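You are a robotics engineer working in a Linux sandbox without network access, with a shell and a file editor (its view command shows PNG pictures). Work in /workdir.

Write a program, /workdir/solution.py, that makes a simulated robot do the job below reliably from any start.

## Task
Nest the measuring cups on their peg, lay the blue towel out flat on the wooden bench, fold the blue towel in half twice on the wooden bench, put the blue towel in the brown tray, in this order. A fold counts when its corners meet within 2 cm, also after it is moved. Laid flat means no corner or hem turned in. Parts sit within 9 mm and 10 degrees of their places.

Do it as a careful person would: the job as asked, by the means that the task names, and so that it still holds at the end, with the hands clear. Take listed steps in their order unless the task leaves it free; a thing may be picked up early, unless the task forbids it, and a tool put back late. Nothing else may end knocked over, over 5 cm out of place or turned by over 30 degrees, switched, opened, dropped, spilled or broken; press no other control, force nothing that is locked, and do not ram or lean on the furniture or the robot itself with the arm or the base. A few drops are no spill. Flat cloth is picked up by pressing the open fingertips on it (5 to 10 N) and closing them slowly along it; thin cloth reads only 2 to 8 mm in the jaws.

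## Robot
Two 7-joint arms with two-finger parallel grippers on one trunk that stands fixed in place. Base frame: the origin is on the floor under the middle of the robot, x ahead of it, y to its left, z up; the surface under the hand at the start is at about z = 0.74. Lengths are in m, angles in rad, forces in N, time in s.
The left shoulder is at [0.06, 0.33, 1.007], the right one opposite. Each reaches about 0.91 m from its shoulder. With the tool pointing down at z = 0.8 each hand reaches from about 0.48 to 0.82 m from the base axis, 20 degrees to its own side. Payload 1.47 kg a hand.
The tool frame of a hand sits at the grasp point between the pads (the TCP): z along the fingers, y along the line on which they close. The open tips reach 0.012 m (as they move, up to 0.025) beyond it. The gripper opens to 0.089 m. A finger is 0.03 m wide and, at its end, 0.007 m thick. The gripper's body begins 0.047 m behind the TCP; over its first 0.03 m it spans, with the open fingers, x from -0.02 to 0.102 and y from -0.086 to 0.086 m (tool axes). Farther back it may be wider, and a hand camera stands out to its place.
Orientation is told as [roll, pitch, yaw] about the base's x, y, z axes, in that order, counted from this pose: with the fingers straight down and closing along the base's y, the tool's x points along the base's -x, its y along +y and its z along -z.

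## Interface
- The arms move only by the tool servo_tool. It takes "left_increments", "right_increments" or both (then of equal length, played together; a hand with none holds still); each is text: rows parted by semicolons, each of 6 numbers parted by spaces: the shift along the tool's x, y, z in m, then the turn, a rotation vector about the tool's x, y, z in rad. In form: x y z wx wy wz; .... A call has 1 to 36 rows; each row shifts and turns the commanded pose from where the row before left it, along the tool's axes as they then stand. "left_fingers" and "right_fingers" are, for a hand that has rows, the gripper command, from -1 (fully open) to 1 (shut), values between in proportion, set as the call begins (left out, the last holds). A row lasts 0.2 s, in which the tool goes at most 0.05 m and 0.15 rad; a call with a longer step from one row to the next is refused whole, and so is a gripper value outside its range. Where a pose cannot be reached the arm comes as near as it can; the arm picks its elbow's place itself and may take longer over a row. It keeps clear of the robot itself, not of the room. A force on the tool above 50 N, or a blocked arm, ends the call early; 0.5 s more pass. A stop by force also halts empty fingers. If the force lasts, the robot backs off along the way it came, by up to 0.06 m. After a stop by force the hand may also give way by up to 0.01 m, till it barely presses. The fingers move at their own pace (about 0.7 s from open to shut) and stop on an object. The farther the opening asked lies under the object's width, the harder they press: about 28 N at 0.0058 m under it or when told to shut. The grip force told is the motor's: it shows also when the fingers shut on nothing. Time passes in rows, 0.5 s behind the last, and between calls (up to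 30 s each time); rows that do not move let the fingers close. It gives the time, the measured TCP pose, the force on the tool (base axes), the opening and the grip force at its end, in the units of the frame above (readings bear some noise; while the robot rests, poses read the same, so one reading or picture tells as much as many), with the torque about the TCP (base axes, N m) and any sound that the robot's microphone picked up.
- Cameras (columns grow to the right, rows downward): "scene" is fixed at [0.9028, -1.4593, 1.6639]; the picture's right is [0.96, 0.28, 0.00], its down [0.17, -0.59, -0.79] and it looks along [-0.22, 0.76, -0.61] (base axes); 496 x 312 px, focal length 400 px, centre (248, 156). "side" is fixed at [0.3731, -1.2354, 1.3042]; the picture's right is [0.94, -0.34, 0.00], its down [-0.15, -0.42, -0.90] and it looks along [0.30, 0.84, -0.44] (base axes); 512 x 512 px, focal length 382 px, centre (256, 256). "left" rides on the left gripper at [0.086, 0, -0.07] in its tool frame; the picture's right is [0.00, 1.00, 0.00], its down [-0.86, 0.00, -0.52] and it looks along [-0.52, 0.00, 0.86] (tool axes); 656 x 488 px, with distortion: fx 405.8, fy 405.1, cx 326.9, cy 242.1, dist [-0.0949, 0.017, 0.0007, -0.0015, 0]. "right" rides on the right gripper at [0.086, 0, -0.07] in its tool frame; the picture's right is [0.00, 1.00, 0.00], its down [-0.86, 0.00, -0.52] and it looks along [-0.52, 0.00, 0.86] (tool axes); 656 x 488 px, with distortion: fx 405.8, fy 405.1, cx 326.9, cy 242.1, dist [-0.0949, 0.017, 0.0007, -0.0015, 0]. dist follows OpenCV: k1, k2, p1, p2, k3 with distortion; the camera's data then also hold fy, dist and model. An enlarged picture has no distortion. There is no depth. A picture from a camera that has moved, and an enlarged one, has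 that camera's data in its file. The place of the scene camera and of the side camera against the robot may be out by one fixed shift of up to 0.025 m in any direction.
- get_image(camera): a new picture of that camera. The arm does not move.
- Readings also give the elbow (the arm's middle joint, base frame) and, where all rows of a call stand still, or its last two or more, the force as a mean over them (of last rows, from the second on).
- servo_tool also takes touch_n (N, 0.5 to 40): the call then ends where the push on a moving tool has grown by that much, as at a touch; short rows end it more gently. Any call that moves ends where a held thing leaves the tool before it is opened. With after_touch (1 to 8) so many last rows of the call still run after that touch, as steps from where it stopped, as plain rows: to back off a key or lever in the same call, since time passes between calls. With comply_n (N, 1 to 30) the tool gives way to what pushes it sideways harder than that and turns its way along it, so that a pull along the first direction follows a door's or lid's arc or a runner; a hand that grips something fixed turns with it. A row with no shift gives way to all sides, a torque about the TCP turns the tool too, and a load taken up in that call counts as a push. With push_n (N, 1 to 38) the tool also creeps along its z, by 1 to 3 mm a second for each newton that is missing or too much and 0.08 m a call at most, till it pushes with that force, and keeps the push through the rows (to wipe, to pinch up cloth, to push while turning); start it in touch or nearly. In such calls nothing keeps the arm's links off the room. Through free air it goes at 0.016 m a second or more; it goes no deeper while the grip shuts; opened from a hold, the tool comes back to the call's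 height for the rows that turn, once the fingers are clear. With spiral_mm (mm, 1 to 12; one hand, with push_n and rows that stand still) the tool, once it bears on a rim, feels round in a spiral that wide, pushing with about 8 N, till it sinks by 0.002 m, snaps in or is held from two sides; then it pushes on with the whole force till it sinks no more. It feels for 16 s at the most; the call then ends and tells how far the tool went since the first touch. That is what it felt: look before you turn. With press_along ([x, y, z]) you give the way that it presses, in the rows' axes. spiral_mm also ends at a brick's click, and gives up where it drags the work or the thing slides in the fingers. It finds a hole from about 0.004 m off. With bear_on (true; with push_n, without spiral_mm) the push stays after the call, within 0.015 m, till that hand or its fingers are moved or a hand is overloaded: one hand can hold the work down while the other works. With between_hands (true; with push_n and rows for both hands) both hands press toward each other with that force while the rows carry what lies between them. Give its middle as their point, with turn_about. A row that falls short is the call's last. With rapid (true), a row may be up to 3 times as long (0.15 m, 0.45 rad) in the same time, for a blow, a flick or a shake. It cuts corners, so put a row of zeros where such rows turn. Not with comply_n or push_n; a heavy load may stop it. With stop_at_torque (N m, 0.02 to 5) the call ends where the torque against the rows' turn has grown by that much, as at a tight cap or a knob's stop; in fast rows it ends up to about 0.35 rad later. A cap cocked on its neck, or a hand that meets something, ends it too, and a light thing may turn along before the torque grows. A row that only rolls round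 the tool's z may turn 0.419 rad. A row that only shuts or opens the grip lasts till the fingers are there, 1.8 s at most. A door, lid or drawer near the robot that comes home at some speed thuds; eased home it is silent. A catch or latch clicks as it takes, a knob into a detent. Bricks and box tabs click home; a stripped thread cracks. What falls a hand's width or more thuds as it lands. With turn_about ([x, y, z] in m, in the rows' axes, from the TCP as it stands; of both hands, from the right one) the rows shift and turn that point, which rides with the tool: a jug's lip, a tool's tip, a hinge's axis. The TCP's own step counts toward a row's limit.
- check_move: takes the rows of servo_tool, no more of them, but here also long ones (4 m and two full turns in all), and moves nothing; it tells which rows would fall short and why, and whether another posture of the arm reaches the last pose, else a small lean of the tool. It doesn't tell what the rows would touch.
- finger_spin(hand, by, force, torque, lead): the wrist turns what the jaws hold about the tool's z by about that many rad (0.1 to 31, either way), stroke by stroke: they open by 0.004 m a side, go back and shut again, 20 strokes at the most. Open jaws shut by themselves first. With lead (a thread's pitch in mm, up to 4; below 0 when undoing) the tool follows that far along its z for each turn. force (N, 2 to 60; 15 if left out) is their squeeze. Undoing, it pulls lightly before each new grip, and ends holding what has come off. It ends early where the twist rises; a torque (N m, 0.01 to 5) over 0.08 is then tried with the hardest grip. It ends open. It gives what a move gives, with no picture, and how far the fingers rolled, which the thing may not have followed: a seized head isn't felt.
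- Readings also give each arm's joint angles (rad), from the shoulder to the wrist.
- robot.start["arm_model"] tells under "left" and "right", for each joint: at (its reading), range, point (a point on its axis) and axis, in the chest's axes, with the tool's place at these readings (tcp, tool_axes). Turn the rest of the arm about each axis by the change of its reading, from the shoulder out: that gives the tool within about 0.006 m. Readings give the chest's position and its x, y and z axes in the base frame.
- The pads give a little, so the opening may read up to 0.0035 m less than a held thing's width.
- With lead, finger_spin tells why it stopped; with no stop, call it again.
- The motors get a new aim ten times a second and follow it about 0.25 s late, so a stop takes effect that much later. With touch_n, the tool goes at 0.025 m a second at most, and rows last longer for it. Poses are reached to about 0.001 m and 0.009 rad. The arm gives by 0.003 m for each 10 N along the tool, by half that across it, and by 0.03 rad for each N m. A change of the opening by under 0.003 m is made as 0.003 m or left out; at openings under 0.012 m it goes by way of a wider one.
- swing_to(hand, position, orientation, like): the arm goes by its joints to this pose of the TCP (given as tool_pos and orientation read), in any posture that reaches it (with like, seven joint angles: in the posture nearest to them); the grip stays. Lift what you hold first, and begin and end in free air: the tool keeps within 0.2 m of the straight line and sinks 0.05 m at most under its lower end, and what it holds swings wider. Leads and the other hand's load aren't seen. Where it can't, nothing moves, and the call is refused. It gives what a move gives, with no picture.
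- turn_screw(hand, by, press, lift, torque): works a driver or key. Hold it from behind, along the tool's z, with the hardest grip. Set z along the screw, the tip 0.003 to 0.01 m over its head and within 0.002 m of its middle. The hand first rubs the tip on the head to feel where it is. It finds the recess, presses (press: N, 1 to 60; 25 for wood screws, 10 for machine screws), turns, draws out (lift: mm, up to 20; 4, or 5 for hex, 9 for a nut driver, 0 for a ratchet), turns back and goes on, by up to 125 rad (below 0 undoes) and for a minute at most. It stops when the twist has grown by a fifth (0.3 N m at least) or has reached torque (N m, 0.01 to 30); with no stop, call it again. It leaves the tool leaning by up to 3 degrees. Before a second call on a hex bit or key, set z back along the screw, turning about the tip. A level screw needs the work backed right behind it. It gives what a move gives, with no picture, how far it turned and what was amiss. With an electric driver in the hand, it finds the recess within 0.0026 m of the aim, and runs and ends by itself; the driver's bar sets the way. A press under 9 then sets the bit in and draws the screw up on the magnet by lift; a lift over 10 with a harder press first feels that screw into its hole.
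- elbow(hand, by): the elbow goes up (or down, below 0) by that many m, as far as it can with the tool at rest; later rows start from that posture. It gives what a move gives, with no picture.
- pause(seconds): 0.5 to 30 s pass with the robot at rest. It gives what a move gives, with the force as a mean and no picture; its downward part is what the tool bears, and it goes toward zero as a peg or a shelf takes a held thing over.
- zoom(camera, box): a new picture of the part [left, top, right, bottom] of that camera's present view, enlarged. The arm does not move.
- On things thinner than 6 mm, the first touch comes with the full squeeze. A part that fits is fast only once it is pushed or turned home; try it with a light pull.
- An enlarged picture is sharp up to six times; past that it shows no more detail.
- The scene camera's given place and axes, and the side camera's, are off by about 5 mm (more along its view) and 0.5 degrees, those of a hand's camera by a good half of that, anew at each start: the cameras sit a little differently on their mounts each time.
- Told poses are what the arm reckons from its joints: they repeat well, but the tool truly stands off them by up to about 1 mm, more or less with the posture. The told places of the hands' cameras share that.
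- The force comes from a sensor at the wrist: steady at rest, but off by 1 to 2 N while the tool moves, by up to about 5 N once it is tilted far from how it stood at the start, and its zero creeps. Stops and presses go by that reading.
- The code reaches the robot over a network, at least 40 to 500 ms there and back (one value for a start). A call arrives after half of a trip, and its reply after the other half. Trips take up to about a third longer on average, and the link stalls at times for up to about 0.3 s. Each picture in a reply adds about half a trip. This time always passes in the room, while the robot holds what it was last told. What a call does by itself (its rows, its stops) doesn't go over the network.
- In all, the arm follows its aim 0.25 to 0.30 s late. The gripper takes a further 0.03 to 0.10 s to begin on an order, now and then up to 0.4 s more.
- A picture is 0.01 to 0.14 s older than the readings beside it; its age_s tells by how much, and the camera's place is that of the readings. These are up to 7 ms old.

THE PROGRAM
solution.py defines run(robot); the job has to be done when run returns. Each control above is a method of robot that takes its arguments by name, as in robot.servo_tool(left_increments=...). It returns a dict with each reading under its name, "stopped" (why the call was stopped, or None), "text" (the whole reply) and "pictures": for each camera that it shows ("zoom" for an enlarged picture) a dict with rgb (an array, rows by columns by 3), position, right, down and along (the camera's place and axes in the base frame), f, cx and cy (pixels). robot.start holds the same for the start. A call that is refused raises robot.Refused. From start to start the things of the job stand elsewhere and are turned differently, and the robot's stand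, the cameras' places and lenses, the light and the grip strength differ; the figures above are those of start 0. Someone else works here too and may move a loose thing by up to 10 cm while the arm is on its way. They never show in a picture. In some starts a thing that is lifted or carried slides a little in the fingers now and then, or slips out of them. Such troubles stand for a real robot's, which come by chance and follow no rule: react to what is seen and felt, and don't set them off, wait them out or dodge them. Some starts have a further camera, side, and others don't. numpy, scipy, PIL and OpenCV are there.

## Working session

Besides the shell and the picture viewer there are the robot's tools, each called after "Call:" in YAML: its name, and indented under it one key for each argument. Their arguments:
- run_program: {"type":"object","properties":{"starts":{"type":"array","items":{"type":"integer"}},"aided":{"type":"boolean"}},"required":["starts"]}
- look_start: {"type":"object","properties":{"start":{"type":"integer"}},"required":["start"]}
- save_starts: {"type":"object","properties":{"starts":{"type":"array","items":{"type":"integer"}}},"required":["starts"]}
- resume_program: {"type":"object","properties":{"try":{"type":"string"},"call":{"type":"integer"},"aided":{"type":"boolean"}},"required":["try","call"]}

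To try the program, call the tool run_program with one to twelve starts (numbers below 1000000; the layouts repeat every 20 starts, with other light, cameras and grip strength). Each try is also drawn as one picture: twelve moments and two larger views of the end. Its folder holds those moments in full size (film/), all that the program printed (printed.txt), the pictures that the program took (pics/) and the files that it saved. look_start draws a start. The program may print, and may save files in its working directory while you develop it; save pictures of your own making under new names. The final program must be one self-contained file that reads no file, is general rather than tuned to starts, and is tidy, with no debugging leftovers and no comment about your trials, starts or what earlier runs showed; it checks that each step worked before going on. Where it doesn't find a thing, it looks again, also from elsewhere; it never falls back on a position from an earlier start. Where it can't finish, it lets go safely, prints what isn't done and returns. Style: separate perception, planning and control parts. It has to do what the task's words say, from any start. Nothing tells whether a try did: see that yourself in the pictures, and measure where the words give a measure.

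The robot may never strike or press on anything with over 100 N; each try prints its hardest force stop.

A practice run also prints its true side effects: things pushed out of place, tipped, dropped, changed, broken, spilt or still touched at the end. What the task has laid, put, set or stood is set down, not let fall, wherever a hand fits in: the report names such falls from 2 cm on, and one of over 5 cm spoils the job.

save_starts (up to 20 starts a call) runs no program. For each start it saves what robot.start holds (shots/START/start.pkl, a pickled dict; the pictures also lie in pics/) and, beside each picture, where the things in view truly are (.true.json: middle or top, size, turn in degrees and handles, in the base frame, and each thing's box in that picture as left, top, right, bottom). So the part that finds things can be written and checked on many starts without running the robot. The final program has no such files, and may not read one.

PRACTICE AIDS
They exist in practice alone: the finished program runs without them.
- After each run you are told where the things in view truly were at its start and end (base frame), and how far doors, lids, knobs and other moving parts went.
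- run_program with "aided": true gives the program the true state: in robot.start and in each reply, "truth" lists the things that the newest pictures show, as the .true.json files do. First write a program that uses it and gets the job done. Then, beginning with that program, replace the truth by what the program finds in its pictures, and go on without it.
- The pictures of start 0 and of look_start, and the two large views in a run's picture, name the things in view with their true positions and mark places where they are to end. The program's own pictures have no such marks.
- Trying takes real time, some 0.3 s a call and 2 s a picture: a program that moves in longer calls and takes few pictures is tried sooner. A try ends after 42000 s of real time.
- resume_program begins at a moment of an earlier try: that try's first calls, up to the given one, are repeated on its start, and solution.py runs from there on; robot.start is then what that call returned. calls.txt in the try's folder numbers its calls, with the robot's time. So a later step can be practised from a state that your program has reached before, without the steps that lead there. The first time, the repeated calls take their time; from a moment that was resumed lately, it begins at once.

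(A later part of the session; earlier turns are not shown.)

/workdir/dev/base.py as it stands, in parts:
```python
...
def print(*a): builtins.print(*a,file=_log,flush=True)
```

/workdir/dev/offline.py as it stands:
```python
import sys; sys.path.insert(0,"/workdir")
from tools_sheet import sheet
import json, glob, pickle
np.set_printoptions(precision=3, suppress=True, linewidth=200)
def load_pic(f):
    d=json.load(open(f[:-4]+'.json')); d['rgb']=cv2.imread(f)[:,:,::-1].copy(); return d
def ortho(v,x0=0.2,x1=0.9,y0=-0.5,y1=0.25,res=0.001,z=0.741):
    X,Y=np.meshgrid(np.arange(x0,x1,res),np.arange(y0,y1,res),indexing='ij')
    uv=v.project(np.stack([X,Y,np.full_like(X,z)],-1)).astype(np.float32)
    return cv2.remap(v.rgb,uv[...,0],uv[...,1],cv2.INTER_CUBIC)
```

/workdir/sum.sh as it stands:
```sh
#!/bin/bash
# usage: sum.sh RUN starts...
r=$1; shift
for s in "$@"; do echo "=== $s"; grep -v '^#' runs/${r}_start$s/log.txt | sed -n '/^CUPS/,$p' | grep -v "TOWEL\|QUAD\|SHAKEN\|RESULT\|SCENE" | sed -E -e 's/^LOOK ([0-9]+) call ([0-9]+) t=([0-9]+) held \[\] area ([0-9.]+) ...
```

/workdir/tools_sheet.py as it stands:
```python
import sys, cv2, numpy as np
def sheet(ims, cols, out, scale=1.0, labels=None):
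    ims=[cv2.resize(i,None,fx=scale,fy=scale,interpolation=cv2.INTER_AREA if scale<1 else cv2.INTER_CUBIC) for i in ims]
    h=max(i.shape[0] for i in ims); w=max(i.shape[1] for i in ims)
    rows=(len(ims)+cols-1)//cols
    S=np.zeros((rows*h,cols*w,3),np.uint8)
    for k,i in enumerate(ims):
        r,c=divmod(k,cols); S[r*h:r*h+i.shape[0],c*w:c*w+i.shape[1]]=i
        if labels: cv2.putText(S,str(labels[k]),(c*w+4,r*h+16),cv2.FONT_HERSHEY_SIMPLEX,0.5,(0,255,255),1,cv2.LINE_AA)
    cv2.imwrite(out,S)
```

```bash
cd /workdir; ./sum.sh 034 0 1 2 4 5 6 7 8 9 10 13 15 2>/dev/null | cut -c1-250 | head -190
```

```text
=== 0
CUPS True STYLE {'side': 0.02
L1 c90 t136 open 0.22  blind 0.99 f [-1, -1] lean [np.float64(0.0), np.float64(0.0)] P 0.008/0.0036 S0.231
L2 c108 t183 open 0.41  edge -0.04 f [1, 1] lean [np.float64(0.0), np.float64(0.0)] P 0.0024/0.0027 S0.174
L3 c124 t230 open 0.56  hem -0.83 f [1, 1] lean [np.float64(0.0), np.float64(0.0)] P 0.0027/0.0024 S0.294
L4 c140 t270 open 0.88   CORNERS [[10, 4, 0], [12, 7, 2], [4, 4, 1], [2, 0, 1]] near [0, 3]  iron near [array([-0., -0.]), array([66.,  2.])]
L5 c147 t290 open 0.95   CORNERS [[5, -3, 0], [12, 4, 2], [5, 8, 0], [-1, 2, 0]] near [0, 3]  iron near [array([-0.,  0.]), array([10., -0.])]
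L6 c154 t310 open 0.95   CORNERS [[9, -4, 0], [12, 4, 2], [6, 10, 0], [-1, 3, 0]] near [0, 3]  fold1 P 0.0032/0.0027
L7 c171 t348 open 0.51 ERR fold1 pairs [ 0. -9.  4.] [ -3. -11.  -3.] max4 341 flat4 341 top 0.753 [[48, -163, 7], [48, -154, 3], [-47, 164, 4], [-50, 153, 1]]  fold2 drag 0.046 8 0.03 0.07   GATHER before white 5 blue 4
L8 c191 t390 open 0.33 ERR fold2 pairs [-112. -108.    1.] [-164.   20.    4.] max4 169 flat4 169 top 0.782 [[-49, -90, 1], [64, 18, 0], [75, 26, 2], [-90, 46, 6]]  hem -0.96 f [-1, -1] lean [np.float64(0.0), np.float64(
L9 c208 t432 open 0.55  edge -0.13 f [-1, -1] lean [np.float64(0.0), np.float64(0.0)] P 0.0027/0.0024 S0.277
L10 c224 t477 open 0.64  hem -0.87 f [1, 1] lean [np.float64(0.0), np.float64(0.0)] P 0.0027/0.0024 S0.296
L11 c240 t516 open 0.89   CORNERS [[-1, -1, 0], [9, 3, 8], [8, 5, 6], [1, 2, 0]] near [0, 3]  iron near [array([-0., -0.]), array([54.,  0.])]
L12 c247 t535 open 0.94   CORNERS [[15, -13, 0], [11, 0, 0], [7, 10, 6], [2, 5, 0]] near [0, 3]  iron near [array([-0.,  0.]), array([38., -1.])]
L13 c255 t554 open 0.91   CORNERS [[-4, -19, 0], [13, 0, 0], [9, 16, 6], [-6, 6, 0]] near [0, 3]  hem -0.92 f [1, 1] lean [np.float64(0.0), np.float64(0.0)] P 0.0024/0.0024 S0.296
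L14 c271 t592 open 0.91   CORNERS [[4, -4, 2], [10, 1, 2], [9, 5, 5], [10, 43, 0]] near [0, 3]  hem -0.93 f [-1, -1] lean [np.float64(0.0), np.float64(0.0)] P 0.0027/0.0027 S0.297
L15 c288 t631 open 0.82  hem -0.87 f [-1, -1] lean [np.float64(0.07), np.float64(0.0)] P 0.002/0.004 S0.296
L16 c305 t666 open 0.76  edge -0.13 f [1, 1] lean [np.float64(0.0), np.float64(0.0)] P 0.0024/0.0027 S0.275
L17 c319 t722 open 0.22  blind 1.27 f [-1, -1] lean [np.float64(0.3), np.float64(0.0)] P 0.0036/0.0036 S0.285
L18 c335 t762 open 0.42  blind 0.60 f [-1, -1] lean [np.float64(0.0), np.float64(0.0)] P 0.0036/0.0108 S0.292 

=== 1
CUPS True STYLE {'side': 0.032
L1 c92 t149 open 0.29  blind 0.94 f [-1, -1] lean [np.float64(0.0), np.float64(0.0)] P 0.003/0.0042 S0.336
L2 c108 t193 open 0.43  edge -0.19 f [1, 1] lean [np.float64(0.0), np.float64(0.0)] P 0.003/0.0027 S0.244
L3 c124 t236 open 0.62  hem -0.94 f [1, 1] lean [np.float64(0.0), np.float64(0.0)] P 0.0042/0.0023 S0.236
L4 c140 t280 open 0.82  hem -0.85 f [-1, -1] lean [np.float64(0.0), np.float64(0.0)] P 0.0027/0.0027 S0.269
L5 c156 t323 open 0.93   CORNERS [[-4, 10, 0], [-2, 6, 16], [2, 9, 1], [-4, 2, 0]] near [0, 3]  iron far [array([5., 0.]), array([-39.,  -2.])]
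L6 c165 t348 open 0.93   CORNERS [[-5, 8, 0], [13, 10, 17], [6, -6, 1], [-9, 6, 0]] near [0, 3]  iron far [array([0., 0.]), array([-34.,  -1.])]
L7 c172 t370 open 0.9   CORNERS [[-2, -2, 0], [19, 9, 17], [1, -3, 0], [-4, 6, 0]] near [0, 3]  fold1 P 0.0027/0.0019
L8 c189 t411 open 0.56 ERR fold1 pairs [ 85.  32. -19.] [31. 33. -1.] max4 353 flat4 353 top 0.767 [[83, -144, 0], [-2, -176, 19], [-56, 143, 1], [-26, 176, 0]]  fold2 drag 0.046 8 0.03 0.07   GATHER before white -2 blue
L9 c209 t451 open 0.3 ERR fold2 pairs [86. 52.  0.] [32. 28. -3.] max4 118 flat4 118 top 0.772 [[23, 14, 0], [-63, -38, 0], [4, -2, 3], [36, 26, 0]]  carry [ 0.484 -0.113] [ 0.428 -0.904]   PINCH 0.008   SHOT 2 scooped [
L10 c225 t483 open 0.3 ERR tray pairs [ 72. -30.   0.] [36. 25.  4.] max4 96 flat4 95 top 0.773 [[16, -6, 6], [-55, 24, 6], [1, -22, 9], [37, 3, 13]]  none  trail (0.41 -0.34) #1@109   PINCH {'right': 0.0034
L11 c239 t528 open 0.21  blind 0.71 f [1, 1] lean [np.float64(0.0), np.float64(0.0)] P 0.0/0.0027
L12 c249 t555 open 0.22  blind 1.00 f [1, 1] lean [np.float64(0.0), np.float64(0.0)] P 0.0034/0.0034 S0.236
L13 c265 t605 open 0.45  edge 0.05 f [-1, -1] lean [np.float64(0.0), np.float64(0.0)] P 0.0023/0.0027 S0.225
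L14 c283 t654 open 0.6  edge -0.23 f [-1, -1] lean [np.float64(0.0), np.float64(0.0)] P 0.003/0.0042 S0.24
L15 c299 t699 open 0.5  edge -0.23 f [-1, -1] lean [np.float64(0.0), np.float64(0.0)] P 0.0034/0.0042 S0.251
L16 c315 t743 open 0.48  edge -0.23 f [-1, -1] lean [np.float64(0.0), np.float64(0.0)] P 0.0042/0.0103 S0.257
L17 c331 t782 open 0.5  edge -0.26 f [-1, -1] lean [np.float64(0.0), np.float64(0.0)] P 0.0118/0.0042 S0.251 

=== 2
CUPS True STYLE {'side': 0.02
L1 c92 t142 open 0.27  blind 0.81 f [-1, -1] lean [np.float64(0.0), np.float64(0.0)] P 0.0037/0.0039 S0.337
L2 c108 t184 open 0.4  edge 0.65 f [1, 1] lean [np.float64(0.0), np.float64(0.0)] P 0.0023/0.0028 S0.338
L3 c124 t232 open 0.5  edge -0.05 f [1, 1] lean [np.float64(0.0), np.float64(0.0)] P 0.0032/0.0032 S0.206
L4 c140 t273 open 0.5  hem -0.85 f [1, 1] lean [np.float64(0.0), np.float64(0.0)] P 0.0023/0.0028 S0.296
L5 c158 t316 open 0.86  hem -0.92 f [-1, -1] lean [np.float64(0.0), np.float64(0.0)] P 0.0028/0.0032 S0.296
L6 c176 t360 open 0.86  hem -0.92 f [-1, -1] lean [np.float64(0.0), np.float64(0.0)] P 0.0/0.0021
L7 c185 t379 open 0.82  hem -0.85 f [1, 1] lean [np.float64(0.0), np.float64(0.0)] P 0.0023/0.0007
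L8 c194 t400 open 0.77  hem -0.84 f [-1, -1] lean [np.float64(0.0), np.float64(0.0)] P 0.0023/0.0032 S0.296
L9 c210 t438 open 0.77  edge -0.14 f [1, 1] lean [np.float64(0.0), np.float64(0.0)] P 0.0023/0.0028 S0.276
L10 c226 t498 open 0.24  none  trail (0.72 -0.27) #3@28   PINCH {'right': 0.0028
L11 c240 t541 open 0.29  edge 0.52 f [1, 1] lean [np.float64(0.0), np.float64(0.0)] P 0.0044/0.0028 S0.336
L12 c256 t581 open 0.72  edge -0.25 f [-1, -1] lean [np.float64(0.0), np.float64(0.0)] P 0.0023/0.0028 S0.247
L13 c273 t626 open 0.6  edge -0.20 f [1, 1] lean [np.float64(0.0), np.float64(0.0)] P 0.0021/0.0028 S0.303
L14 c289 t687 open 0.32  none  trail (0.79 -0.29) #2@37   PINCH {'right': 0.0028
L15 c303 t725 open 0.33  blind 0.69 f [1, 1] lean [np.float64(0.0), np.float64(0.0)] P 0.0032/0.0023 S0.257
L16 c319 t767 open 0.59  blind 0.85 f [1, 1] lean [np.float64(0.0), np.float64(0.0)] P 0.0037/0.0037 S0.182 

=== 4
CUPS True STYLE {'side': 0.02
L1 c90 t148 open 0.26  blind 1.04 f [1, 1] lean [np.float64(0.0), np.float64(0.0)] P 0.0032/0.0032 S0.153
L2 c108 t194 open 0.4  edge 0.13 f [-1, -1] lean [np.float64(0.0), np.float64(0.0)] P 0.0032/0.0029 S0.279
L3 c124 t239 open 0.6  hem -0.95 f [1, 1] lean [np.float64(0.0), np.float64(0.0)] P 0.0029/0.0032 S0.295
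L4 c140 t283 open 0.9   CORNERS [[-3, 9, 0], [18, 19, 21], [3, 1, 3], [0, -2, 0]] near [0, 3]  iron near [array([-38.,  -6.]), array([14.,  2.])]
L5 c147 t301 open 0.97   CORNERS [[8, 5, 0], [17, 17, 21], [3, 3, 3], [2, -3, 0]] near [0, 3]  iron near [array([-0., -0.]), array([20.,  3.])]
L6 c154 t320 open 0.96   CORNERS [[5, -1, 0], [16, 14, 20], [4, 6, 2], [-3, -2, 0]] near [0, 3]  fold1 P 0.0032/0.0029
L7 c171 t360 open 0.51 ERR fold1 pairs [ 13. -23. -24.] [-3. -6. -3.] max4 340 flat4 340 top 0.765 [[32, -172, 0], [19, -149, 24], [-23, 164, 4], [-26, 158, 1]]  fold2 drag 0.068 12 0.03 0.095   GATHER before white 1 blu
L8 c195 t411 open 0.29 ERR fold2 pairs [-54.  -9.   0.] [-116.    2.    0.] max4 132 flat4 132 top 0.778 [[-12, -38, 0], [42, -29, 0], [42, 32, 3], [-74, 34, 3]]  carry [ 0.479 -0.119] [ 0.447 -0.894]   PINCH 0.0021   SH
L9 c207 t428 open 0.29
L10 c209 t431 open 0.29 ERR tray pairs [-53.  -9.   0.] [-118.    0.    3.] max4 133 flat4 133 top 0.779 [[-10, -38, 0], [43, -29, 0], [43, 33, 0], [-75, 33, 3]]  edge 0.40 f [-1, -1] lean [np.float64(0.0), np.float64(0.
L11 c225 t471 open 0.26  edge -0.04 f [-1, -1] lean [np.float64(0.0), np.float64(0.0)] P 0.0116/0.0112 S0.139
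L12 c241 t513 open 0.27  edge -0.04 f [-1, -1] lean [np.float64(0.0), np.float64(0.0)] P 0.0032/0.004 S0.151
L13 c257 t558 open 0.3  edge -0.15 f [-1, -1] lean [np.float64(0.0), np.float64(0.0)] P 0.0127/0.0051 S0.162
L14 c273 t602 open 0.31  edge -0.15 f [-1, -1] lean [np.float64(0.0), np.float64(0.0)] P 0.0021/0.0068 S0.197
L15 c289 t644 open 0.35  edge -0.13 f [-1, -1] lean [np.float64(0.0), np.float64(0.0)] P 0.0123/0.0044 S0.251
L16 c305 t684 open 0.42  edge -0.05 f [1, 1] lean [np.float64(0.0), np.float64(0.0)] P 0.0025/0.0021 S0.155
L17 c321 t728 open 0.56  edge -0.14 f [-1, -1] lean [np.float64(0.0), np.float64(0.0)] P 0.0029/0.0029 S0.263
L18 c337 t769 open 0.66  hem -0.88 f [1, 1] lean [np.float64(0.0), np.float64(0.0)] P 0.0025/0.0025 S0.296 

=== 5
CUPS True STYLE {'side': 0.032
L1 c127 t202 open 0.29  blind 0.93 f [1, 1] lean [np.float64(0.0), np.float64(0.0)] P 0.0023/0.0029 S0.188
L2 c145 t250 open 0.51  blind 0.57 f [-1, -1] lean [np.float64(0.0), np.float64(0.0)] P 0.0023/0.0029 S0.261
L3 c161 t290 open 0.7  edge -0.21 f [-1, -1] lean [np.float64(0.0), np.float64(0.0)] P 0.002/0.0029 S0.228
L4 c180 t338 open 0.7  edge -0.26 f [1, 1] lean [np.float64(0.0), np.float64(0.0)] P 0.002/0.0029 S0.246
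L5 c198 t385 open 0.72  hem -0.91 f [1, 1] lean [np.float64(0.0), np.float64(0.0)] P 0.0032/0.002 S0.236
L6 c214 t427 open 0.79  blind 0.58 f [1, 1] lean [np.float64(0.0), np.float64(0.0)] P 0.0029/0.0029 S0.273
L7 c230 t470 open 0.83  hem -0.86 f [-1, -1] lean [np.float64(0.0), np.float64(0.0)] P 0.0023/0.0023 S0.271
L8 c246 t510 open 0.89   CORNERS [[21, -1, 0], [2, 9, 8], [8, 3, 0], [15, 41, 0]] near [1, 2]  hem -0.92 f [1, 1] lean [np.float64(0.0), np.float64(0.0)] P 0.0023/0.0023 S0.27
L9 c262 t546 open 0.92   CORNERS [[7, 5, 0], [-2, 12, 6], [12, -9, 1], [17, 22, 0]] near [1, 2]  hem -0.84 f [1, 1] lean [np.float64(0.0), np.float64(0.0)] P 0.0032/0.0032 S0.265
L10 c278 t583 open 0.86  hem -0.82 f [1, 1] lean [np.float64(0.0), np.float64(0.0)] P 0.0032/0.0128 S0.269
L11 c294 t616 open 0.81  hem -0.82 f [-1, -1] lean [np.float64(0.0), np.float64(0.0)] P 0.0029/0.0029 S0.271
L12 c310 t652 open 0.9   CORNERS [[9, -1, 0], [0, 7, 10], [5, 0, 0], [19, 29, 0]] near [1, 2]  hem -0.97 f [1, 1] lean [np.float64(0.0), np.float64(0.0)] P 0.0012/0.002 S0.272
L13 c327 t686 open 0.35  edge 0.34 f [-1, -1] lean [np.float64(0.3), np.float64(0.0)] P 0.0029/0.0041 S0.179
L14 c343 t733 open 0.58  edge -0.17 f [-1, -1] lean [np.float64(0.0), np.float64(0.0)] P 0.0023/0.0029 S0.203
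L15 c362 t780 open 0.61  hem -0.96 f [1, 1] lean [np.float64(0.0), np.float64(0.0)] P 0.002/0.0023 S0.267
L16 c382 t828 open 0.31  blind 1.58 f [1, 1] lean [np.float64(0.15), np.float64(0.0)] P 0.0043/0.0023 S0.249 

=== 6
CUPS True STYLE {'side': 0.02
L1 c92 t155 open 0.26  blind 0.93 f [-1, -1] lean [np.float64(0.0), np.float64(0.0)] P 0.0027/0.0128 S0.336
L2 c108 t199 open 0.44  edge -0.03 f [1, 1] lean [np.float64(0.0), np.float64(0.0)] P 0.01/0.0027 S0.21
L3 c124 t245 open 0.65  edge -0.21 f [-1, -1] lean [np.float64(0.0), np.float64(0.0)] P 0.0024/0.0024 S0.286
L4 c143 t298 open 0.71  hem -0.81 f [1, 1] lean [np.float64(0.0), np.float64(0.0)] P 0.002/0.0027 S0.293
L5 c159 t341 open 0.84  hem -0.91 f [-1, -1] lean [np.float64(0.0), np.float64(0.0)] P 0.002/0.0024 S0.294
L6 c177 t385 open 0.88   CORNERS [[8, -4, 0], [3, 20, 10], [8, -7, 0], [18, 25, 0]] near [0, 3]  hem -0.82 f [1, 1] lean [np.float64(0.0), np.float64(0.0)] P 0.0027/0.0032 S0.295
L7 c193 t432 open 0.9   CORNERS [[5, -14, 0], [8, 13, 14], [3, 2, 2], [20, 32, 0]] near [0, 3]  hem -0.90 f [-1, -1] lean [np.float64(0.0), np.float64(0.0)] P 0.0027/0.0024 S0.296
L8 c209 t472 open 0.88   CORNERS [[8, -1, 0], [-6, 45, 6], [7, -16, 1], [20, 24, 0]] near [0, 3]  hem -0.83 f [1, 1] lean [np.float64(0.0), np.float64(0.0)] P 0.0027/0.0027 S0.296
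L9 c225 t519 open 0.88   CORNERS [[6, 2, 0], [5, 10, 12], [3, -2, 3], [6, 9, 0]] near [0, 3]  iron near [array([-45.,   0.]), array([11., -0.])]
L10 c232 t540 open 0.96   CORNERS [[11, 0, 0], [6, 11, 12], [2, 2, 2], [15, 3, 0]] near [0, 3]  iron near [array([-2.,  0.]), array([16., -0.])]
L11 c239 t558 open 0.94   CORNERS [[9, 0, 0], [6, 7, 11], [2, 6, 3], [4, 5, 0]] near [0, 3]  fold1 P 0.0024/0.0027
L12 c256 t598 open 0.49 ERR fold1 pairs [  6.  10. -11.] [-71. -41.  -1.] max4 322 flat4 322 top 0.766 [[57, -139, 1], [51, -149, 12], [-19, 165, 3], [-90, 124, 2]]  fold2 tent 0.046 8 0.08 0.015   GATHER before white 35
L13 c283 t652 open 0.27 ERR fold2 pairs [-13.  42.  -5.] [-52.   1.   6.] max4 52 flat4 52 top 0.769 [[-12, 11, 0], [1, -31, 5], [32, 10, 2], [-20, 11, 8]]  carry [ 0.484 -0.113] [ 0.346 -0.938]   PINCH 0.002   SHOT 3 sc
L14 c295 t671 open 0.28
L15 c297 t674 open 0.28 ERR tray pairs [-15.  44.   0.] [-53.   1.   6.] max4 53 flat4 53 top 0.766 [[-13, 11, 0], [2, -33, 0], [32, 10, 3], [-21, 11, 9]]  edge -0.15 f [-1, -1] lean [np.float64(0.0), np.float64(0.0)] P 
L16 c313 t715 open 0.28  edge -0.18 f [-1, -1] lean [np.float64(0.0), np.float64(0.0)] P 0.0036/0.0024 S0.19
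L17 c329 t762 open 0.47  edge -0.14 f [1, 1] lean [np.float64(0.0), np.float64(0.0)] P 0.0027/0.0027 S0.185 

=== 7
CUPS True STYLE {'side': 0.032
L1 c92 t152 open 0.24  blind 1.19 f [-1, -1] lean [np.float64(0.0), np.float64(0.0)] P 0.003/0.0044 S0.309
L2 c108 t197 open 0.43  edge -0.18 f [1, 1] lean [np.float64(0.0), np.float64(0.0)] P 0.0059/0.003 S0.219
L3 c126 t246 open 0.49  hem -0.91 f [1, 1] lean [np.float64(0.0), np.float64(0.0)] P 0.0015/0.0022 S0.255
L4 c144 t292 open 0.91   CORNERS [[-2, 5, 3], [3, 14, 21], [3, 8, 6], [5, 10, 9]] near [0, 3]  iron near [array([-28.,   2.]), array([25., -2.])]
L5 c153 t312 open 0.91   CORNERS [[18, -8, 1], [5, 9, 21], [5, 10, 6], [0, 2, 8]] near [0, 3]  hem -0.92 f [1, 1] lean [np.float64(0.0), np.float64(0.0)] P 0.003/0.0111 S0.272
L6 c169 t350 open 0.88   CORNERS [[17, 6, 0], [8, 3, 19], [3, 3, 5], [-7, 7, 10]] near [0, 3]  hem -0.94 f [-1, -1] lean [np.float64(0.0), np.float64(0.0)] P 0.0019/0.0022 S0.27
L7 c186 t388 open 0.92   CORNERS [[9, 3, 1], [-18, 48, 0], [-2, 13, 5], [4, 5, 10]] near [0, 3]  iron far [array([0., 0.]), array([-50.,  -4.])]
L8 c193 t407 open 0.97   CORNERS [[8, 3, 0], [-5, 18, 0], [4, 5, 5], [5, 9, 10]] near [0, 3]  iron far [array([0., 0.]), array([-22.,  -2.])]
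L9 c200 t426 open 0.98   CORNERS [[8, 2, 0], [1, 7, 0], [2, 5, 5], [5, 9, 10]] near [0, 3]  fold1 P 0.003/0.003
L10 c217 t465 open 0.51 ERR fold1 pairs [-2. -8. -2.] [-2. -2. -8.] max4 335 flat4 335 top 0.756 [[45, -162, 2], [47, -154, 4], [-45, 160, 8], [-47, 158, 0]]  fold2 tent 0.046 8 0.08 0.015   GATHER before white 3 blue 9 
L11 c243 t513 open 0.26 ERR fold2 pairs [11. 56.  0.] [-24.   4.  -3.] max4 57 flat4 57 top 0.767 [[3, 15, 0], [-8, -40, 0], [14, 10, 5], [-10, 14, 2]]  carry [ 0.491 -0.164] [ 0.321 -0.947]   PINCH 0.0041   SHOT 3 scoop
L12 c259 t538 open 0.26 ERR tray pairs [13.  1.  0.] [-8. 10. -8.] max4 21 flat4 17 top 0.765 [[4, 2, 6], [-9, 1, 6], [7, -6, 17], [-1, 4, 9]]  none  trail (0.35 -0.41) #1@187   PINCH {'right': 0.0022
L13 c273 t576 open 0.21  blind 1.77 f [1, 1] lean [np.float64(0.15), np.float64(0.0)] P 0.0107/0.0019 S0.331
L14 c289 t632 open 0.28  edge 0.11 f [-1, -1] lean [np.float64(0.0), np.float64(0.0)] P 0.003/0.0037
L15 c302 t686 open 0.22  edge -0.03 f [1, 1] lean [np.float64(0.0), np.float64(0.0)] P 0.0019/0.0048 S0.196
L16 c318 t733 open 0.35  edge -0.11 f [1, 1] lean [np.float64(0.0), np.float64(0.0)] P 0.0033/0.0022 S0.211
L17 c334 t771 open 0.33  blind 0.76 f [1, 1] lean [np.float64(0.0), np.float64(0.0)] P 0.0067/0.0022 S0.191 

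=== 8
CUPS True STYLE {'side': 0.02
L1 c94 t146 open 0.3  blind 0.87 f [-1, -1] lean [np.float64(0.0), np.float64(0.0)] P 0.0029/0.0051 S0.335
L2 c110 t186 open 0.42  blind 0.68 f [-1, -1] lean [np.float64(0.0), np.float64(0.0)] P 0.0044/0.0025 S0.284
L3 c126 t228 open 0.43  edge 0.11 f [1, 1] lean [np.float64(0.0), np.float64(0.0)] P 0.0029/0.0029 S0.337
L4 c142 t269 open 0.5  edge -0.11 f [-1, -1] lean [np.float64(0.0), np.float64(0.0)] P 0.0025/0.0032 S0.159
L5 c160 t316 open 0.53  hem -0.90 f [1, 1] lean [np.float64(0.0), np.float64(0.0)] P 0.0025/0.0015 S0.296
L6 c176 t357 open 0.87  hem -0.91 f [-1, -1] lean [np.float64(0.0), np.float64(0.0)] P 0.0025/0.0029 S0.297
L7 c192 t396 open 0.9   CORNERS [[4, 1, 0], [1, -7, 6], [10, 8, 0], [3, 3, 0]] near [0, 3]  iron far [array([24.,  1.]), array([-43.,  -3.])]
L8 c200 t416 open 0.93   CORNERS [[5, -6, 0], [20, -12, 0], [6, 3, 0], [2, 11, 0]] near [0, 3]  hem -0.91 f [1, 1] lean [np.float64(0.0), np.float64(0.0)] P 0.0025/0.0025 S0.296
L9 c216 t458 open 0.9   CORNERS [[10, -1, 0], [1, 0, 2], [1, 7, 0], [1, 7, 0]] near [0, 3]  iron near [array([-0., -0.]), array([53.,  6.])]
L10 c223 t478 open 0.93   CORNERS [[16, -18, 1], [1, -5, 2], [4, 13, 0], [4, 4, 0]] near [0, 3]  hem -0.93 f [-1, -1] lean [np.float64(0.0), np.float64(0.0)] P 0.0025/0.0015 S0.295
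L11 c239 t520 open 0.86  iron far [array([10.,  0.]), array([-56.,  -2.])]
L12 c249 t546 open 0.86  iron far [array([11.,  0.]), array([-54.,  -2.])]
L13 c256 t566 open 0.96   CORNERS [[3, 2, 3], [-1, 4, 8], [4, 5, 0], [0, 10, 0]] near [0, 3]  hem -0.90 f [1, 1] lean [np.float64(0.0), np.float64(0.0)] P 0.0025/0.0029 S0.296
L14 c272 t605 open 0.89   CORNERS [[0, -3, 0], [2, -1, 4], [4, 7, 0], [-1, 22, 0]] near [0, 3]  hem -0.95 f [-1, -1] lean [np.float64(0.0), np.float64(0.0)] P 0.0015/0.0025 S0.291
L15 c288 t644 open 0.83  hem -0.94 f [1, 1] lean [np.float64(0.0), np.float64(0.0)] P 0.0029/0.0025 S0.297
L16 c304 t684 open 0.87  iron near [array([-5.,  0.]), array([65., -2.])]
L17 c311 t703 open 0.9   CORNERS [[33, -18, 0], [6, -14, 0], [9, 14, 0], [3, 5, 0]] near [0, 3]  hem -0.66 f [-1, -1] lean [np.float64(0.3), np.float64(0.0)] P 0.0025/0.0021 S0.295
L18 c327 t744 open 0.92   CORNERS [[5, 2, 0], [5, -1, 0], [17, 21, 0], [1, 6, 0]] near [0, 3]  hem -0.93 f [1, 1] lean [np.float64(0.0), np.float64(0.0)] P 0.0025/0.0
L19 c336 t769 open 0.9   CORNERS [[5, 2, 0], [12, -4, 0], [14, 7, 0], [5, 43, 0]] near [0, 3]  hem -0.76 f [-1, -1] lean [np.float64(0.0), np.float64(0.0)] P 0.0029/0.0029 S0.296 

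=== 9
CUPS True STYLE {'side': 0.032
L1 c112 t191 open 0.29  blind 1.08 f [1, 1] lean [np.float64(0.0), np.float64(0.0)] P 0.0032/0.004 S0.194
L2 c128 t236 open 0.59  hem -0.89 f [-1, -1] lean [np.float64(0.0), np.float64(0.0)] P 0.0024/0.0028 S0.236
L3 c145 t282 open 0.81  edge -0.25 f [1, 1] lean [np.float64(0.0), np.float64(0.0)] P 0.0024/0.0028 S0.25
L4 c161 t324 open 0.7  hem -0.98 f [1, 1] lean [np.float64(0.0), np.float64(0.0)] P 0.0/0.0024
L5 c170 t350 open 0.65  edge -0.21 f [1, 1] lean [np.float64(0.0), np.float64(0.0)] P 0.0036/0.0048 S0.252
L6 c186 t395 open 0.63  blind 0.52 f [-1, -1] lean [np.float64(0.0), np.float64(0.0)] P 0.0024/0.0028 S0.3
L7 c204 t439 open 0.68  edge -0.23 f [1, 1] lean [np.float64(0.0), np.float64(0.0)] P 0.0028/0.0028 S0.27
L8 c220 t485 open 0.68  hem -0.92 f [1, 1] lean [np.float64(0.0), np.float64(0.0)] P 0.0028/0.0028 S0.247
L9 c236 t528 open 0.86  hem -0.90 f [1, 1] lean [np.float64(0.0), np.float64(0.0)] P 0.0028/0.004 S0.262
L10 c252 t568 open 0.78  edge -0.24 f [-1, -1] lean [np.float64(0.0), np.float64(0.0)] P 0.002/0.0028 S0.241
L11 c268 t612 open 0.7  edge -0.21 f [1, 1] lean [np.float64(0.0), np.float64(0.0)] P 0.002/0.0028 S0.254
L12 c284 t657 open 0.69  hem -0.92 f [1, 1] lean [np.float64(0.0), np.float64(0.0)] P 0.0028/0.0
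L13 c295 t686 open 0.69  hem -0.36 f [1, 1] lean [np.float64(0.0), np.float64(0.0)] P 0.0024/0.0024 S0.234
L14 c311 t729 open 0.82  hem -0.91 f [-1, -1] lean [np.float64(0.0), np.float64(0.0)] P 0.0024/0.0024 S0.27
L15 c329 t774 open 0.84  hem -0.91 f [1, 1] lean [np.float64(0.0), np.float64(0.0)] P 0.0028/0.0024 S0.272
L16 c345 t812 open 0.83  hem -0.95 f [1, 1] lean [np.float64(0.0), np.float64(0.0)] P 0.0024/0.002 S0.273 

=== 10
CUPS True STYLE {'side': 0.02
L1 c119 t254 open 0.26  blind 0.91 f [-1, -1] lean [np.float64(0.0), np.float64(0.0)] P 0.0037/0.0105 S0.331
L2 c137 t307 open 0.45  edge 0.00 f [1, 1] lean [np.float64(0.0), np.float64(0.0)] P 0.0031/0.0028 S0.211
L3 c155 t356 open 0.44  hem -0.58 f [1, 1] lean [np.float64(0.0), np.float64(0.0)] P 0.0031/0.0028 S0.277
L4 c171 t400 open 0.82  hem -0.91 f [-1, -1] lean [np.float64(0.0), np.float64(0.0)] P 0.0028/0.0019 S0.294
L5 c189 t448 open 0.91   CORNERS [[3, 7, 0], [-10, 27, 0], [7, -7, 3], [41, 68, 0]] near [0, 3]  hem -0.85 f [-1, -1] lean [np.float64(0.07), np.float64(0.0)] P 0.0025/0.0031 S0.291
L6 c205 t491 open 0.83  hem -0.94 f [1, 1] lean [np.float64(0.0), np.float64(0.0)] P 0.0019/0.0028 S0.296
L7 c221 t534 open 0.89   CORNERS [[-4, 17, 0], [4, 18, 0], [8, -4, 3], [8, 6, 0]] near [0, 3]  iron near [array([-40.,   2.]), array([ 6., -0.])]
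```

```bash
cd /workdir; cat maps.py dev/zoommap.py dev/towelviz.py dev/fake.py; grep -n "def unpinch" -A14 src_bak_032/7*
```

```text
import sys,glob,re
from tools_sheet import *
# usage: maps.py run cols scale [filter] [starts]
run,cols,scale=sys.argv[1:4]; flt=sys.argv[4] if sys.argv[4:] else ''; ims=[];lab=[]
for d in sorted(glob.glob(f'runs/{run}_*'),key=lambda d:int(re.search(r'start(\d+)',d).group(1))):
    s=re.search(r'start(\d+)',d).group(1)
    if sys.argv[5:] and s not in sys.argv[5:]: continue
    act=''
    for line in open(d+'/log.txt'):
        if line.startswith('ACTION'): act=' '.join(line.split()[1:3])
        if line.startswith('LOOK'):
            n=int(line.split()[1]); key=act+' | '+line
            if re.search(flt,key): ims.append(cv2.imread(f'{d}/map_{n:02d}.png')); lab.append(f'{s}/{n} {act}')
import os
if os.path.exists('tmp/a.png'): os.remove('tmp/a.png')
print(len(ims)); sheet(ims[:36],int(cols),'tmp/a.png',float(scale),lab)
# usage: zoommap.py cols half scale run_start:look[:x:y] ...   (enlarged plan views, no marks but the true corners)
import sys,os,re,ast,glob
os.chdir('/workdir/tmp'); exec(open('/workdir/solution.py').read()); exec(open('/workdir/dev/offline.py').read()); os.chdir('/workdir')
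sys.path.insert(0,'/workdir'); from tools_sheet import sheet
def look_file(d,n):
    lines=open(f'runs/{d}/log.txt').read().split('\n'); k=0
    for l in lines:
        if 'get_image' in l: k+=1
        if l.startswith(f'LOOK {n} '): K=np.array(ast.literal_eval(l[l.rindex('[['):])); break
    return sorted(f for f in glob.glob(f'runs/{d}/pics/*.png') if not os.path.basename(f).startswith('000'))[k-1],K
if __name__=='__main__':
    cols,half,px=int(sys.argv[1]),float(sys.argv[2]),int(sys.argv[3]); ims=[];lab=[]
    for a in sys.argv[4:]:
        d,n,*c=a.split(':'); f,K=look_file(d.replace('s','_start'),int(n)); p=load_pic(f); cam=Camera(p,told_pose(p))
        c=np.array(c,float) if len(c)==2 else K[[int(k) for k in c[0]],:2].mean(0) if c else K[:,:2].mean(0)
        g=Grid(2*half/px,c-half,c+half); im=sample(p['rgb'],cam.project(np.dstack([g.xy,np.full(g.xy.shape[:2],CLOTH_Z)])))[:px,:px,::-1].copy()
        for k,q in enumerate(K): cv2.circle(im,tuple(np.round(g.cells(q)).astype(int)),4,(255,0,255),1); cv2.putText(im,'%d:%d'%(k,round((q[2]-.741)*1000)),tuple(np.round(g.cells(q)).astype(int)+[6,-4]),0,0.4,(0,0,255),1)
        ims.append(im); lab.append(a)
    sheet(ims,cols,'tmp/a.png',1.0,lab)
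def draw_map(m, low=(0.2,-0.5), high=(0.86,0.22), sc=1.0, extra=(), corners=True):
    g=Grid(0.002/sc,low,high)
    v=m.views[0]; px=v.project(np.dstack([g.xy,np.full(g.xy.shape[:2],CLOTH_Z)])); im=sample(v.rgb,px)[...,::-1].astype(np.uint8).copy(); im[~v.shows(px)]//=3
    P=lambda p:tuple(np.round(g.cells(p)).astype(int))
    if m.found:
        for p in m.outline[::3]: cv2.circle(im,P(p),0,(0,200,0))
        for c in m.corners if corners else []:
            cv2.line(im,P(c.place),P(c.at(0.05,0)),(0,255,0)); cv2.line(im,P(c.place),P(c.at(0,0.025)),(0,255,0))
            cv2.putText(im,'%s%.0f/%.0f'%(c.hem[0],c.score*100,c.gap*1000),P(c.at(-0.015,-0.02)),0,0.4,(0,0,0),1,cv2.LINE_AA)
    for p in extra: cv2.circle(im,P(p),3,(255,0,255),1)
    return im
"""A kinematic stand-in for the robot, to catch plain coding errors before a try."""
import pickle, sys, os
os.makedirs('/workdir/tmp/fake_start1', exist_ok=True); os.chdir('/workdir/tmp/fake_start1'); open('log.txt','w').close()
exec(open('/workdir/solution.py').read()); exec(open('/workdir/dev/offline.py').read())
class Fake:
    class Refused(Exception): pass
    def __init__(s, run):
        s.start = pickle.load(open('/workdir/shots/1/start.pkl','rb')); s.st = dict(s.start); s.st.pop('pictures')
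        s.M = {h: Kinematics(s.start, h) for h in HANDS}
        s.pics = {h: [load_pic(f) for f in sorted(glob.glob(f'/workdir/runs/{run}/pics/*_{h}.png'))][1:5] for h in HANDS}
        s.top = {h: [load_pic('/workdir/runs/'+f) for f in sys.argv[2:]] for h in HANDS}; s.n = 0
    def pose(s,h): return Pose(s.st[h+'_tool_pos'], Rotation.from_euler('xyz', s.st[h+'_orientation']).as_matrix() @ FINGERS_DOWN)
    def put(s,h,p):
        s.st[h+'_tool_pos']=list(p.place); s.st[h+'_orientation']=list(Rotation.from_matrix(p.axes@FINGERS_DOWN).as_euler('xyz'))
        j=s.M[h].posture(p)
        if j is None: print('OUT OF REACH',h,p.place,p.axes[:,2])
        else: s.st[h+'_joint angles']=list(j)
    def servo_tool(s, **kw):
        for h in HANDS:
            if h+'_increments' in kw:
                p=s.pose(h); rows=[np.array(r.split(),float) for r in kw[h+'_increments'].split(';')]
                for r in rows:
                    assert np.linalg.norm(r[:3])<=0.05*(3 if kw.get('rapid') else 1) and np.linalg.norm(r[3:])<=0.15*(3 if kw.get('rapid') else 1); p=p*Pose(r[:3],turn(r[3:]))
                s.put(h,p)
                if h+'_fingers' in kw: s.st[h+'_opening']=max(0.0035,(1-kw[h+'_fingers'])/2*FULL_OPENING)
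        s.st['time']+=0.5+0.2*len(rows); return dict(s.st,stopped=None,text='')
    def pause(s,seconds): return dict(s.st,stopped=None,text='')
    def swing_to(s,hand,position,orientation,like): s.put(hand,Pose(position,Rotation.from_euler('xyz',orientation).as_matrix()@FINGERS_DOWN)); return s.pause(0)
    def get_image(s,camera):
        if camera not in HANDS: return {'pictures':{}}
        if s.pics[camera]: return {'pictures':{camera:s.pics[camera].pop(0)}}
        if s.st[camera+'_tool_pos'][2]>1.05: s.n+=1
        return {'pictures':{camera:s.top[camera][(s.n-1)//1%len(s.top[camera])]}}
if sys.argv[1]!="x": run(Fake(sys.argv[1]))
72:    def unpinch(self, shifts):
73-        """Presses the hands on the bench and opens them as they shift, which draws the pinched ridges flat."""
74-        arms = self.arms
75-        arms.shift({hand: (BENCH_Z + 0.004 - self.tips(hand)[2]) * UP for hand in shifts}, speed=0.08)
76-        arms.grip({hand: 0.0 for hand in shifts}, rows=2, push_n=6)
77-        if any(np.any(shift) for shift in shifts.values()):
78-            arms.shift({hand: at_height(shift, 0.0) for hand, shift in shifts.items()}, speed=0.06, push_n=6)
79-        for share in (0.45, 0.8, 1.1):
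80-            openings = {hand: min(share * self.held[hand].opening, FULL_OPENING) for hand in shifts}
81-            follow = {hand: at_height(unit(shifts[hand]) * (openings[hand] - arms.opening(hand)) / 2,
82-                                      tip_reach(openings[hand]) - tip_reach(arms.opening(hand))) for hand in shifts}
83-            arms.shift(follow, speed=0.04, openings=openings, push_n=6)
84-        self.lift_clear(shifts)
85-        self.held = {hand: pinch for hand, pinch in self.held.items() if hand not in shifts}
86-
```

```bash
cd /workdir; python3 dev/zoommap.py 4 0.27 400 034s0:4 034s0:5 034s4:4 034s4:5 034s7:7 034s7:9 034s8:7 034s8:9 034s6:9 034s6:11 034s10:7 034s8:13
```

```text
(no output)
```

View /workdir/tmp/a.png

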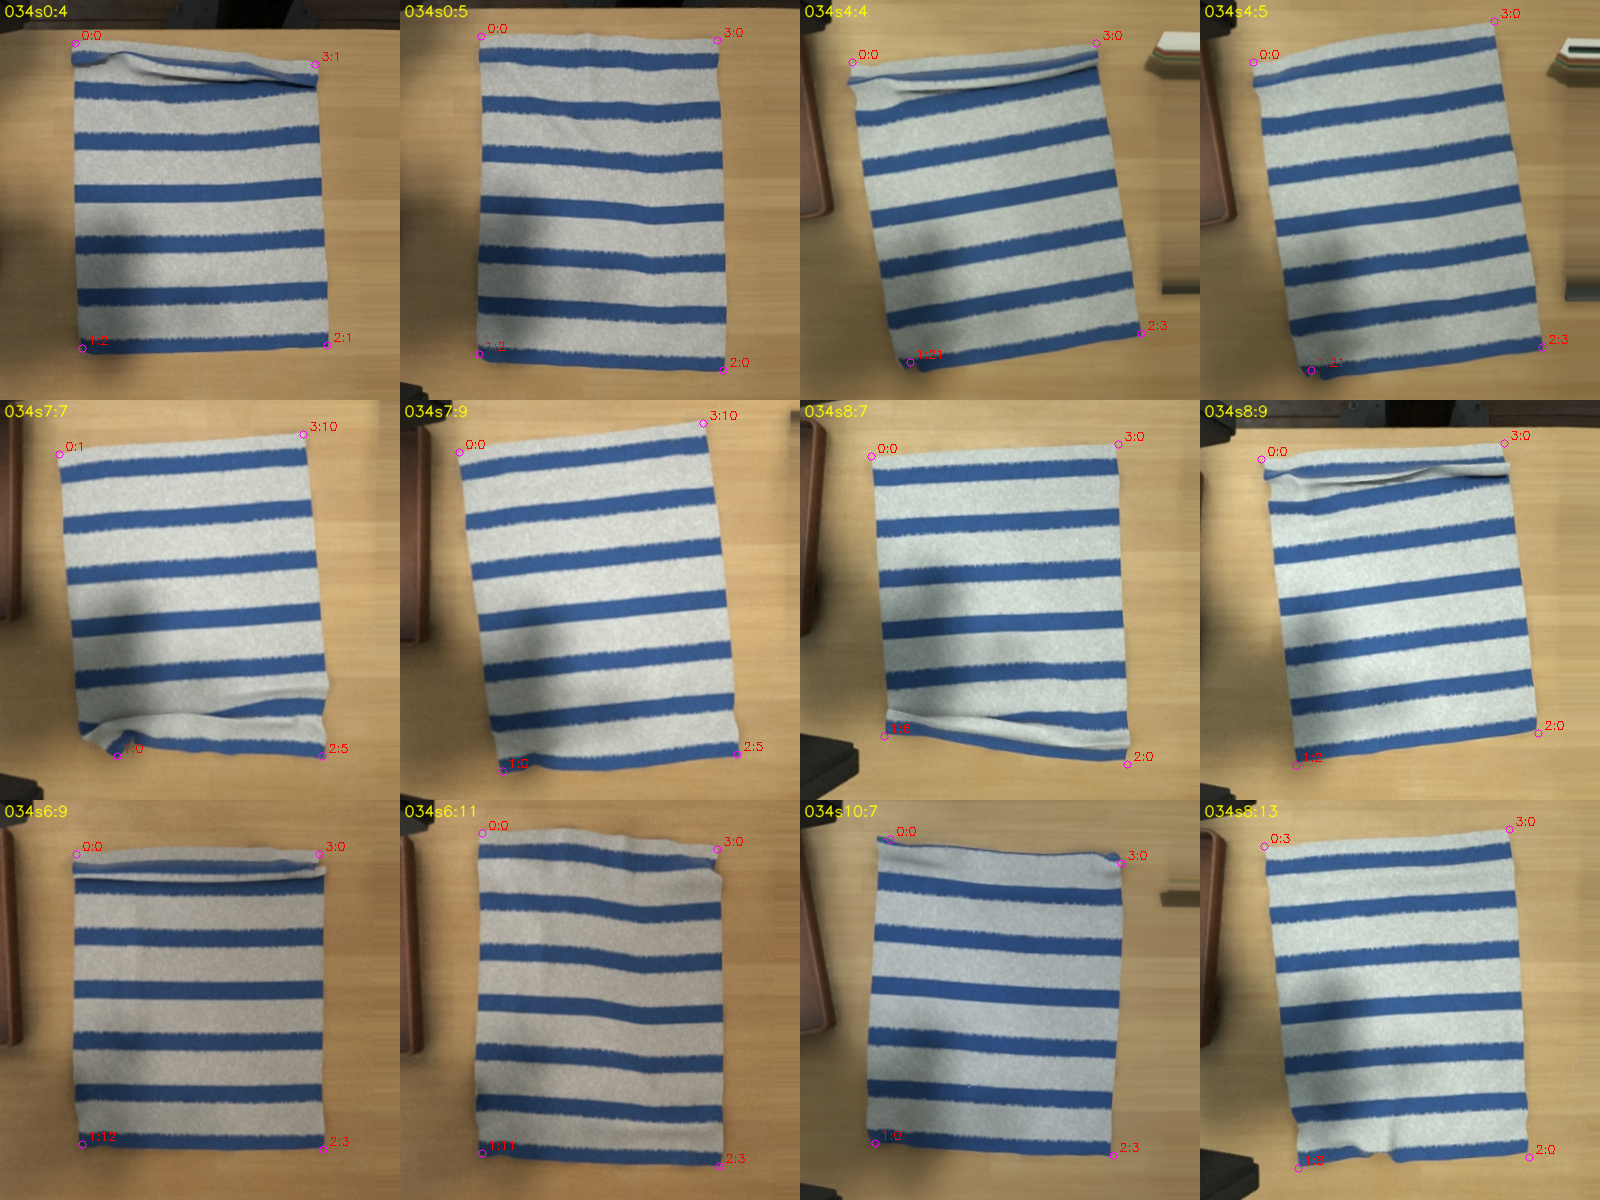

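```bash
cd /workdir; python3 - <<'E'
import cv2,glob,json,numpy as np
from tools_sheet import sheet
ims=[];lab=[]
for s in (0,1,2,4):
    for c in ('scene','side'):
        f=f'shots/{s}/pics/000_{c}.png'
        im=cv2.imread(f)
        if im is None: continue
        d=json.load(open(f[:-4]+'.json'))
        def P(p):
            v=np.array(p)-d['position']; z=v@d['along']; return (int(round(3*(d['cx']+d['f']*(v@d['right'])/z))),int(round(3*(d['cy']+d['f']*(v@d['down'])/z))))
        im=cv2.resize(im,None,fx=3,fy=3,interpolation=cv2.INTER_CUBIC)
        im=np.clip(im.astype(float)**0.7*5.5,0,255).astype(np.uint8)
        for x in (0.0,0.1,0.15,0.2): cv2.line(im,P([x,-0.45,0.74]),P([x,0.45,0.74]),(0,0,255),1)
        cx,cy=P([0.2,0,0.8]); x0=max(cx-400,0); y0=max(cy-300,0)
        o=np.zeros((600,800,3),np.uint8); cr=im[y0:y0+600,x0:x0+800]; o[:cr.shape[0],:cr.shape[1]]=cr
        ims.append(o); lab.append(f'{s} {c}')
sheet(ims[:4],2,'tmp/a.png',1.0,lab)
E
for s in $(seq 0 19); do python3 - <<E
import json
t={x['name']:x for x in json.load(open('/workdir/shots/$s/pics/000_scene.true.json'))['things']}
b=t['wooden bench']; tr=t['linen tray']; c=t['cup board']
print($s,'edge %.3f'%(b['top'][0]-b['size'][1]/2),'bench',b['top'][:2],b['size'],b['yaw'],'tray',tr['top'][:2],tr['yaw'],'board',c['centre'][:2],c['yaw'])
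E
done
```

```text
0 edge 0.275 bench [0.665, -0.16] [1.18, 0.78] -90.0 tray [0.472, -0.551] -80.0 board [0.535, 0.232] -91.0
1 edge 0.275 bench [0.665, -0.06] [1.18, 0.78] -90.0 tray [0.459, -0.418] -103.0 board [0.476, 0.299] -93.0
2 edge 0.225 bench [0.615, -0.11] [1.18, 0.78] -90.0 tray [0.424, -0.418] -94.0 board [0.441, 0.244] -90.0
3 edge 0.275 bench [0.665, -0.11] [1.18, 0.78] -90.0 tray [0.472, -0.387] -108.0 board [0.485, 0.265] -90.0
4 edge 0.225 bench [0.615, -0.11] [1.18, 0.78] -90.0 tray [0.398, -0.419] -80.0 board [0.466, 0.288] -97.0
5 edge 0.225 bench [0.615, -0.06] [1.18, 0.78] -90.0 tray [0.395, -0.432] -91.0 board [0.468, 0.34] -95.0
6 edge 0.225 bench [0.615, -0.06] [1.18, 0.78] -90.0 tray [0.428, -0.435] -88.0 board [0.447, 0.323] -88.0
7 edge 0.225 bench [0.615, -0.11] [1.18, 0.78] -90.0 tray [0.434, -0.468] -91.0 board [0.443, 0.248] -88.0
8 edge 0.275 bench [0.665, -0.06] [1.18, 0.78] -90.0 tray [0.459, -0.446] -95.0 board [0.483, 0.301] -91.0
9 edge 0.225 bench [0.615, -0.11] [1.18, 0.78] -90.0 tray [0.407, -0.401] -79.0 board [0.452, 0.268] -93.0
10 edge 0.225 bench [0.615, -0.11] [1.18, 0.78] -90.0 tray [0.425, -0.451] -79.0 board [0.439, 0.279] -88.0
11 edge 0.275 bench [0.665, -0.06] [1.18, 0.78] -90.0 tray [0.474, -0.368] -69.0 board [0.482, 0.288] -95.0
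12 edge 0.225 bench [0.615, -0.11] [1.18, 0.78] -90.0 tray [0.419, -0.491] -83.0 board [0.45, 0.297] -90.0
13 edge 0.225 bench [0.615, -0.11] [1.18, 0.78] -90.0 tray [0.397, -0.45] -85.0 board [0.451, 0.258] -83.0
14 edge 0.225 bench [0.615, 0.04] [1.18, 0.78] -90.0 tray [0.425, -0.349] -65.0 board [0.468, 0.408] -85.0
15 edge 0.225 bench [0.615, -0.01] [1.18, 0.78] -90.0 tray [0.401, -0.383] -79.0 board [0.451, 0.362] -77.0
16 edge 0.225 bench [0.615, -0.11] [1.18, 0.78] -90.0 tray [0.414, -0.437] -101.0 board [0.478, 0.268] -85.0
17 edge 0.225 bench [0.615, -0.11] [1.18, 0.78] -90.0 tray [0.429, -0.434] -106.0 board [0.454, 0.292] -88.0
18 edge 0.225 bench [0.615, -0.11] [1.18, 0.78] -90.0 tray [0.434, -0.418] -78.0 board [0.435, 0.265] -90.0
19 edge 0.275 bench [0.665, -0.06] [1.18, 0.78] -90.0 tray [0.468, -0.441] -108.0 board [0.49, 0.297] -86.0
```

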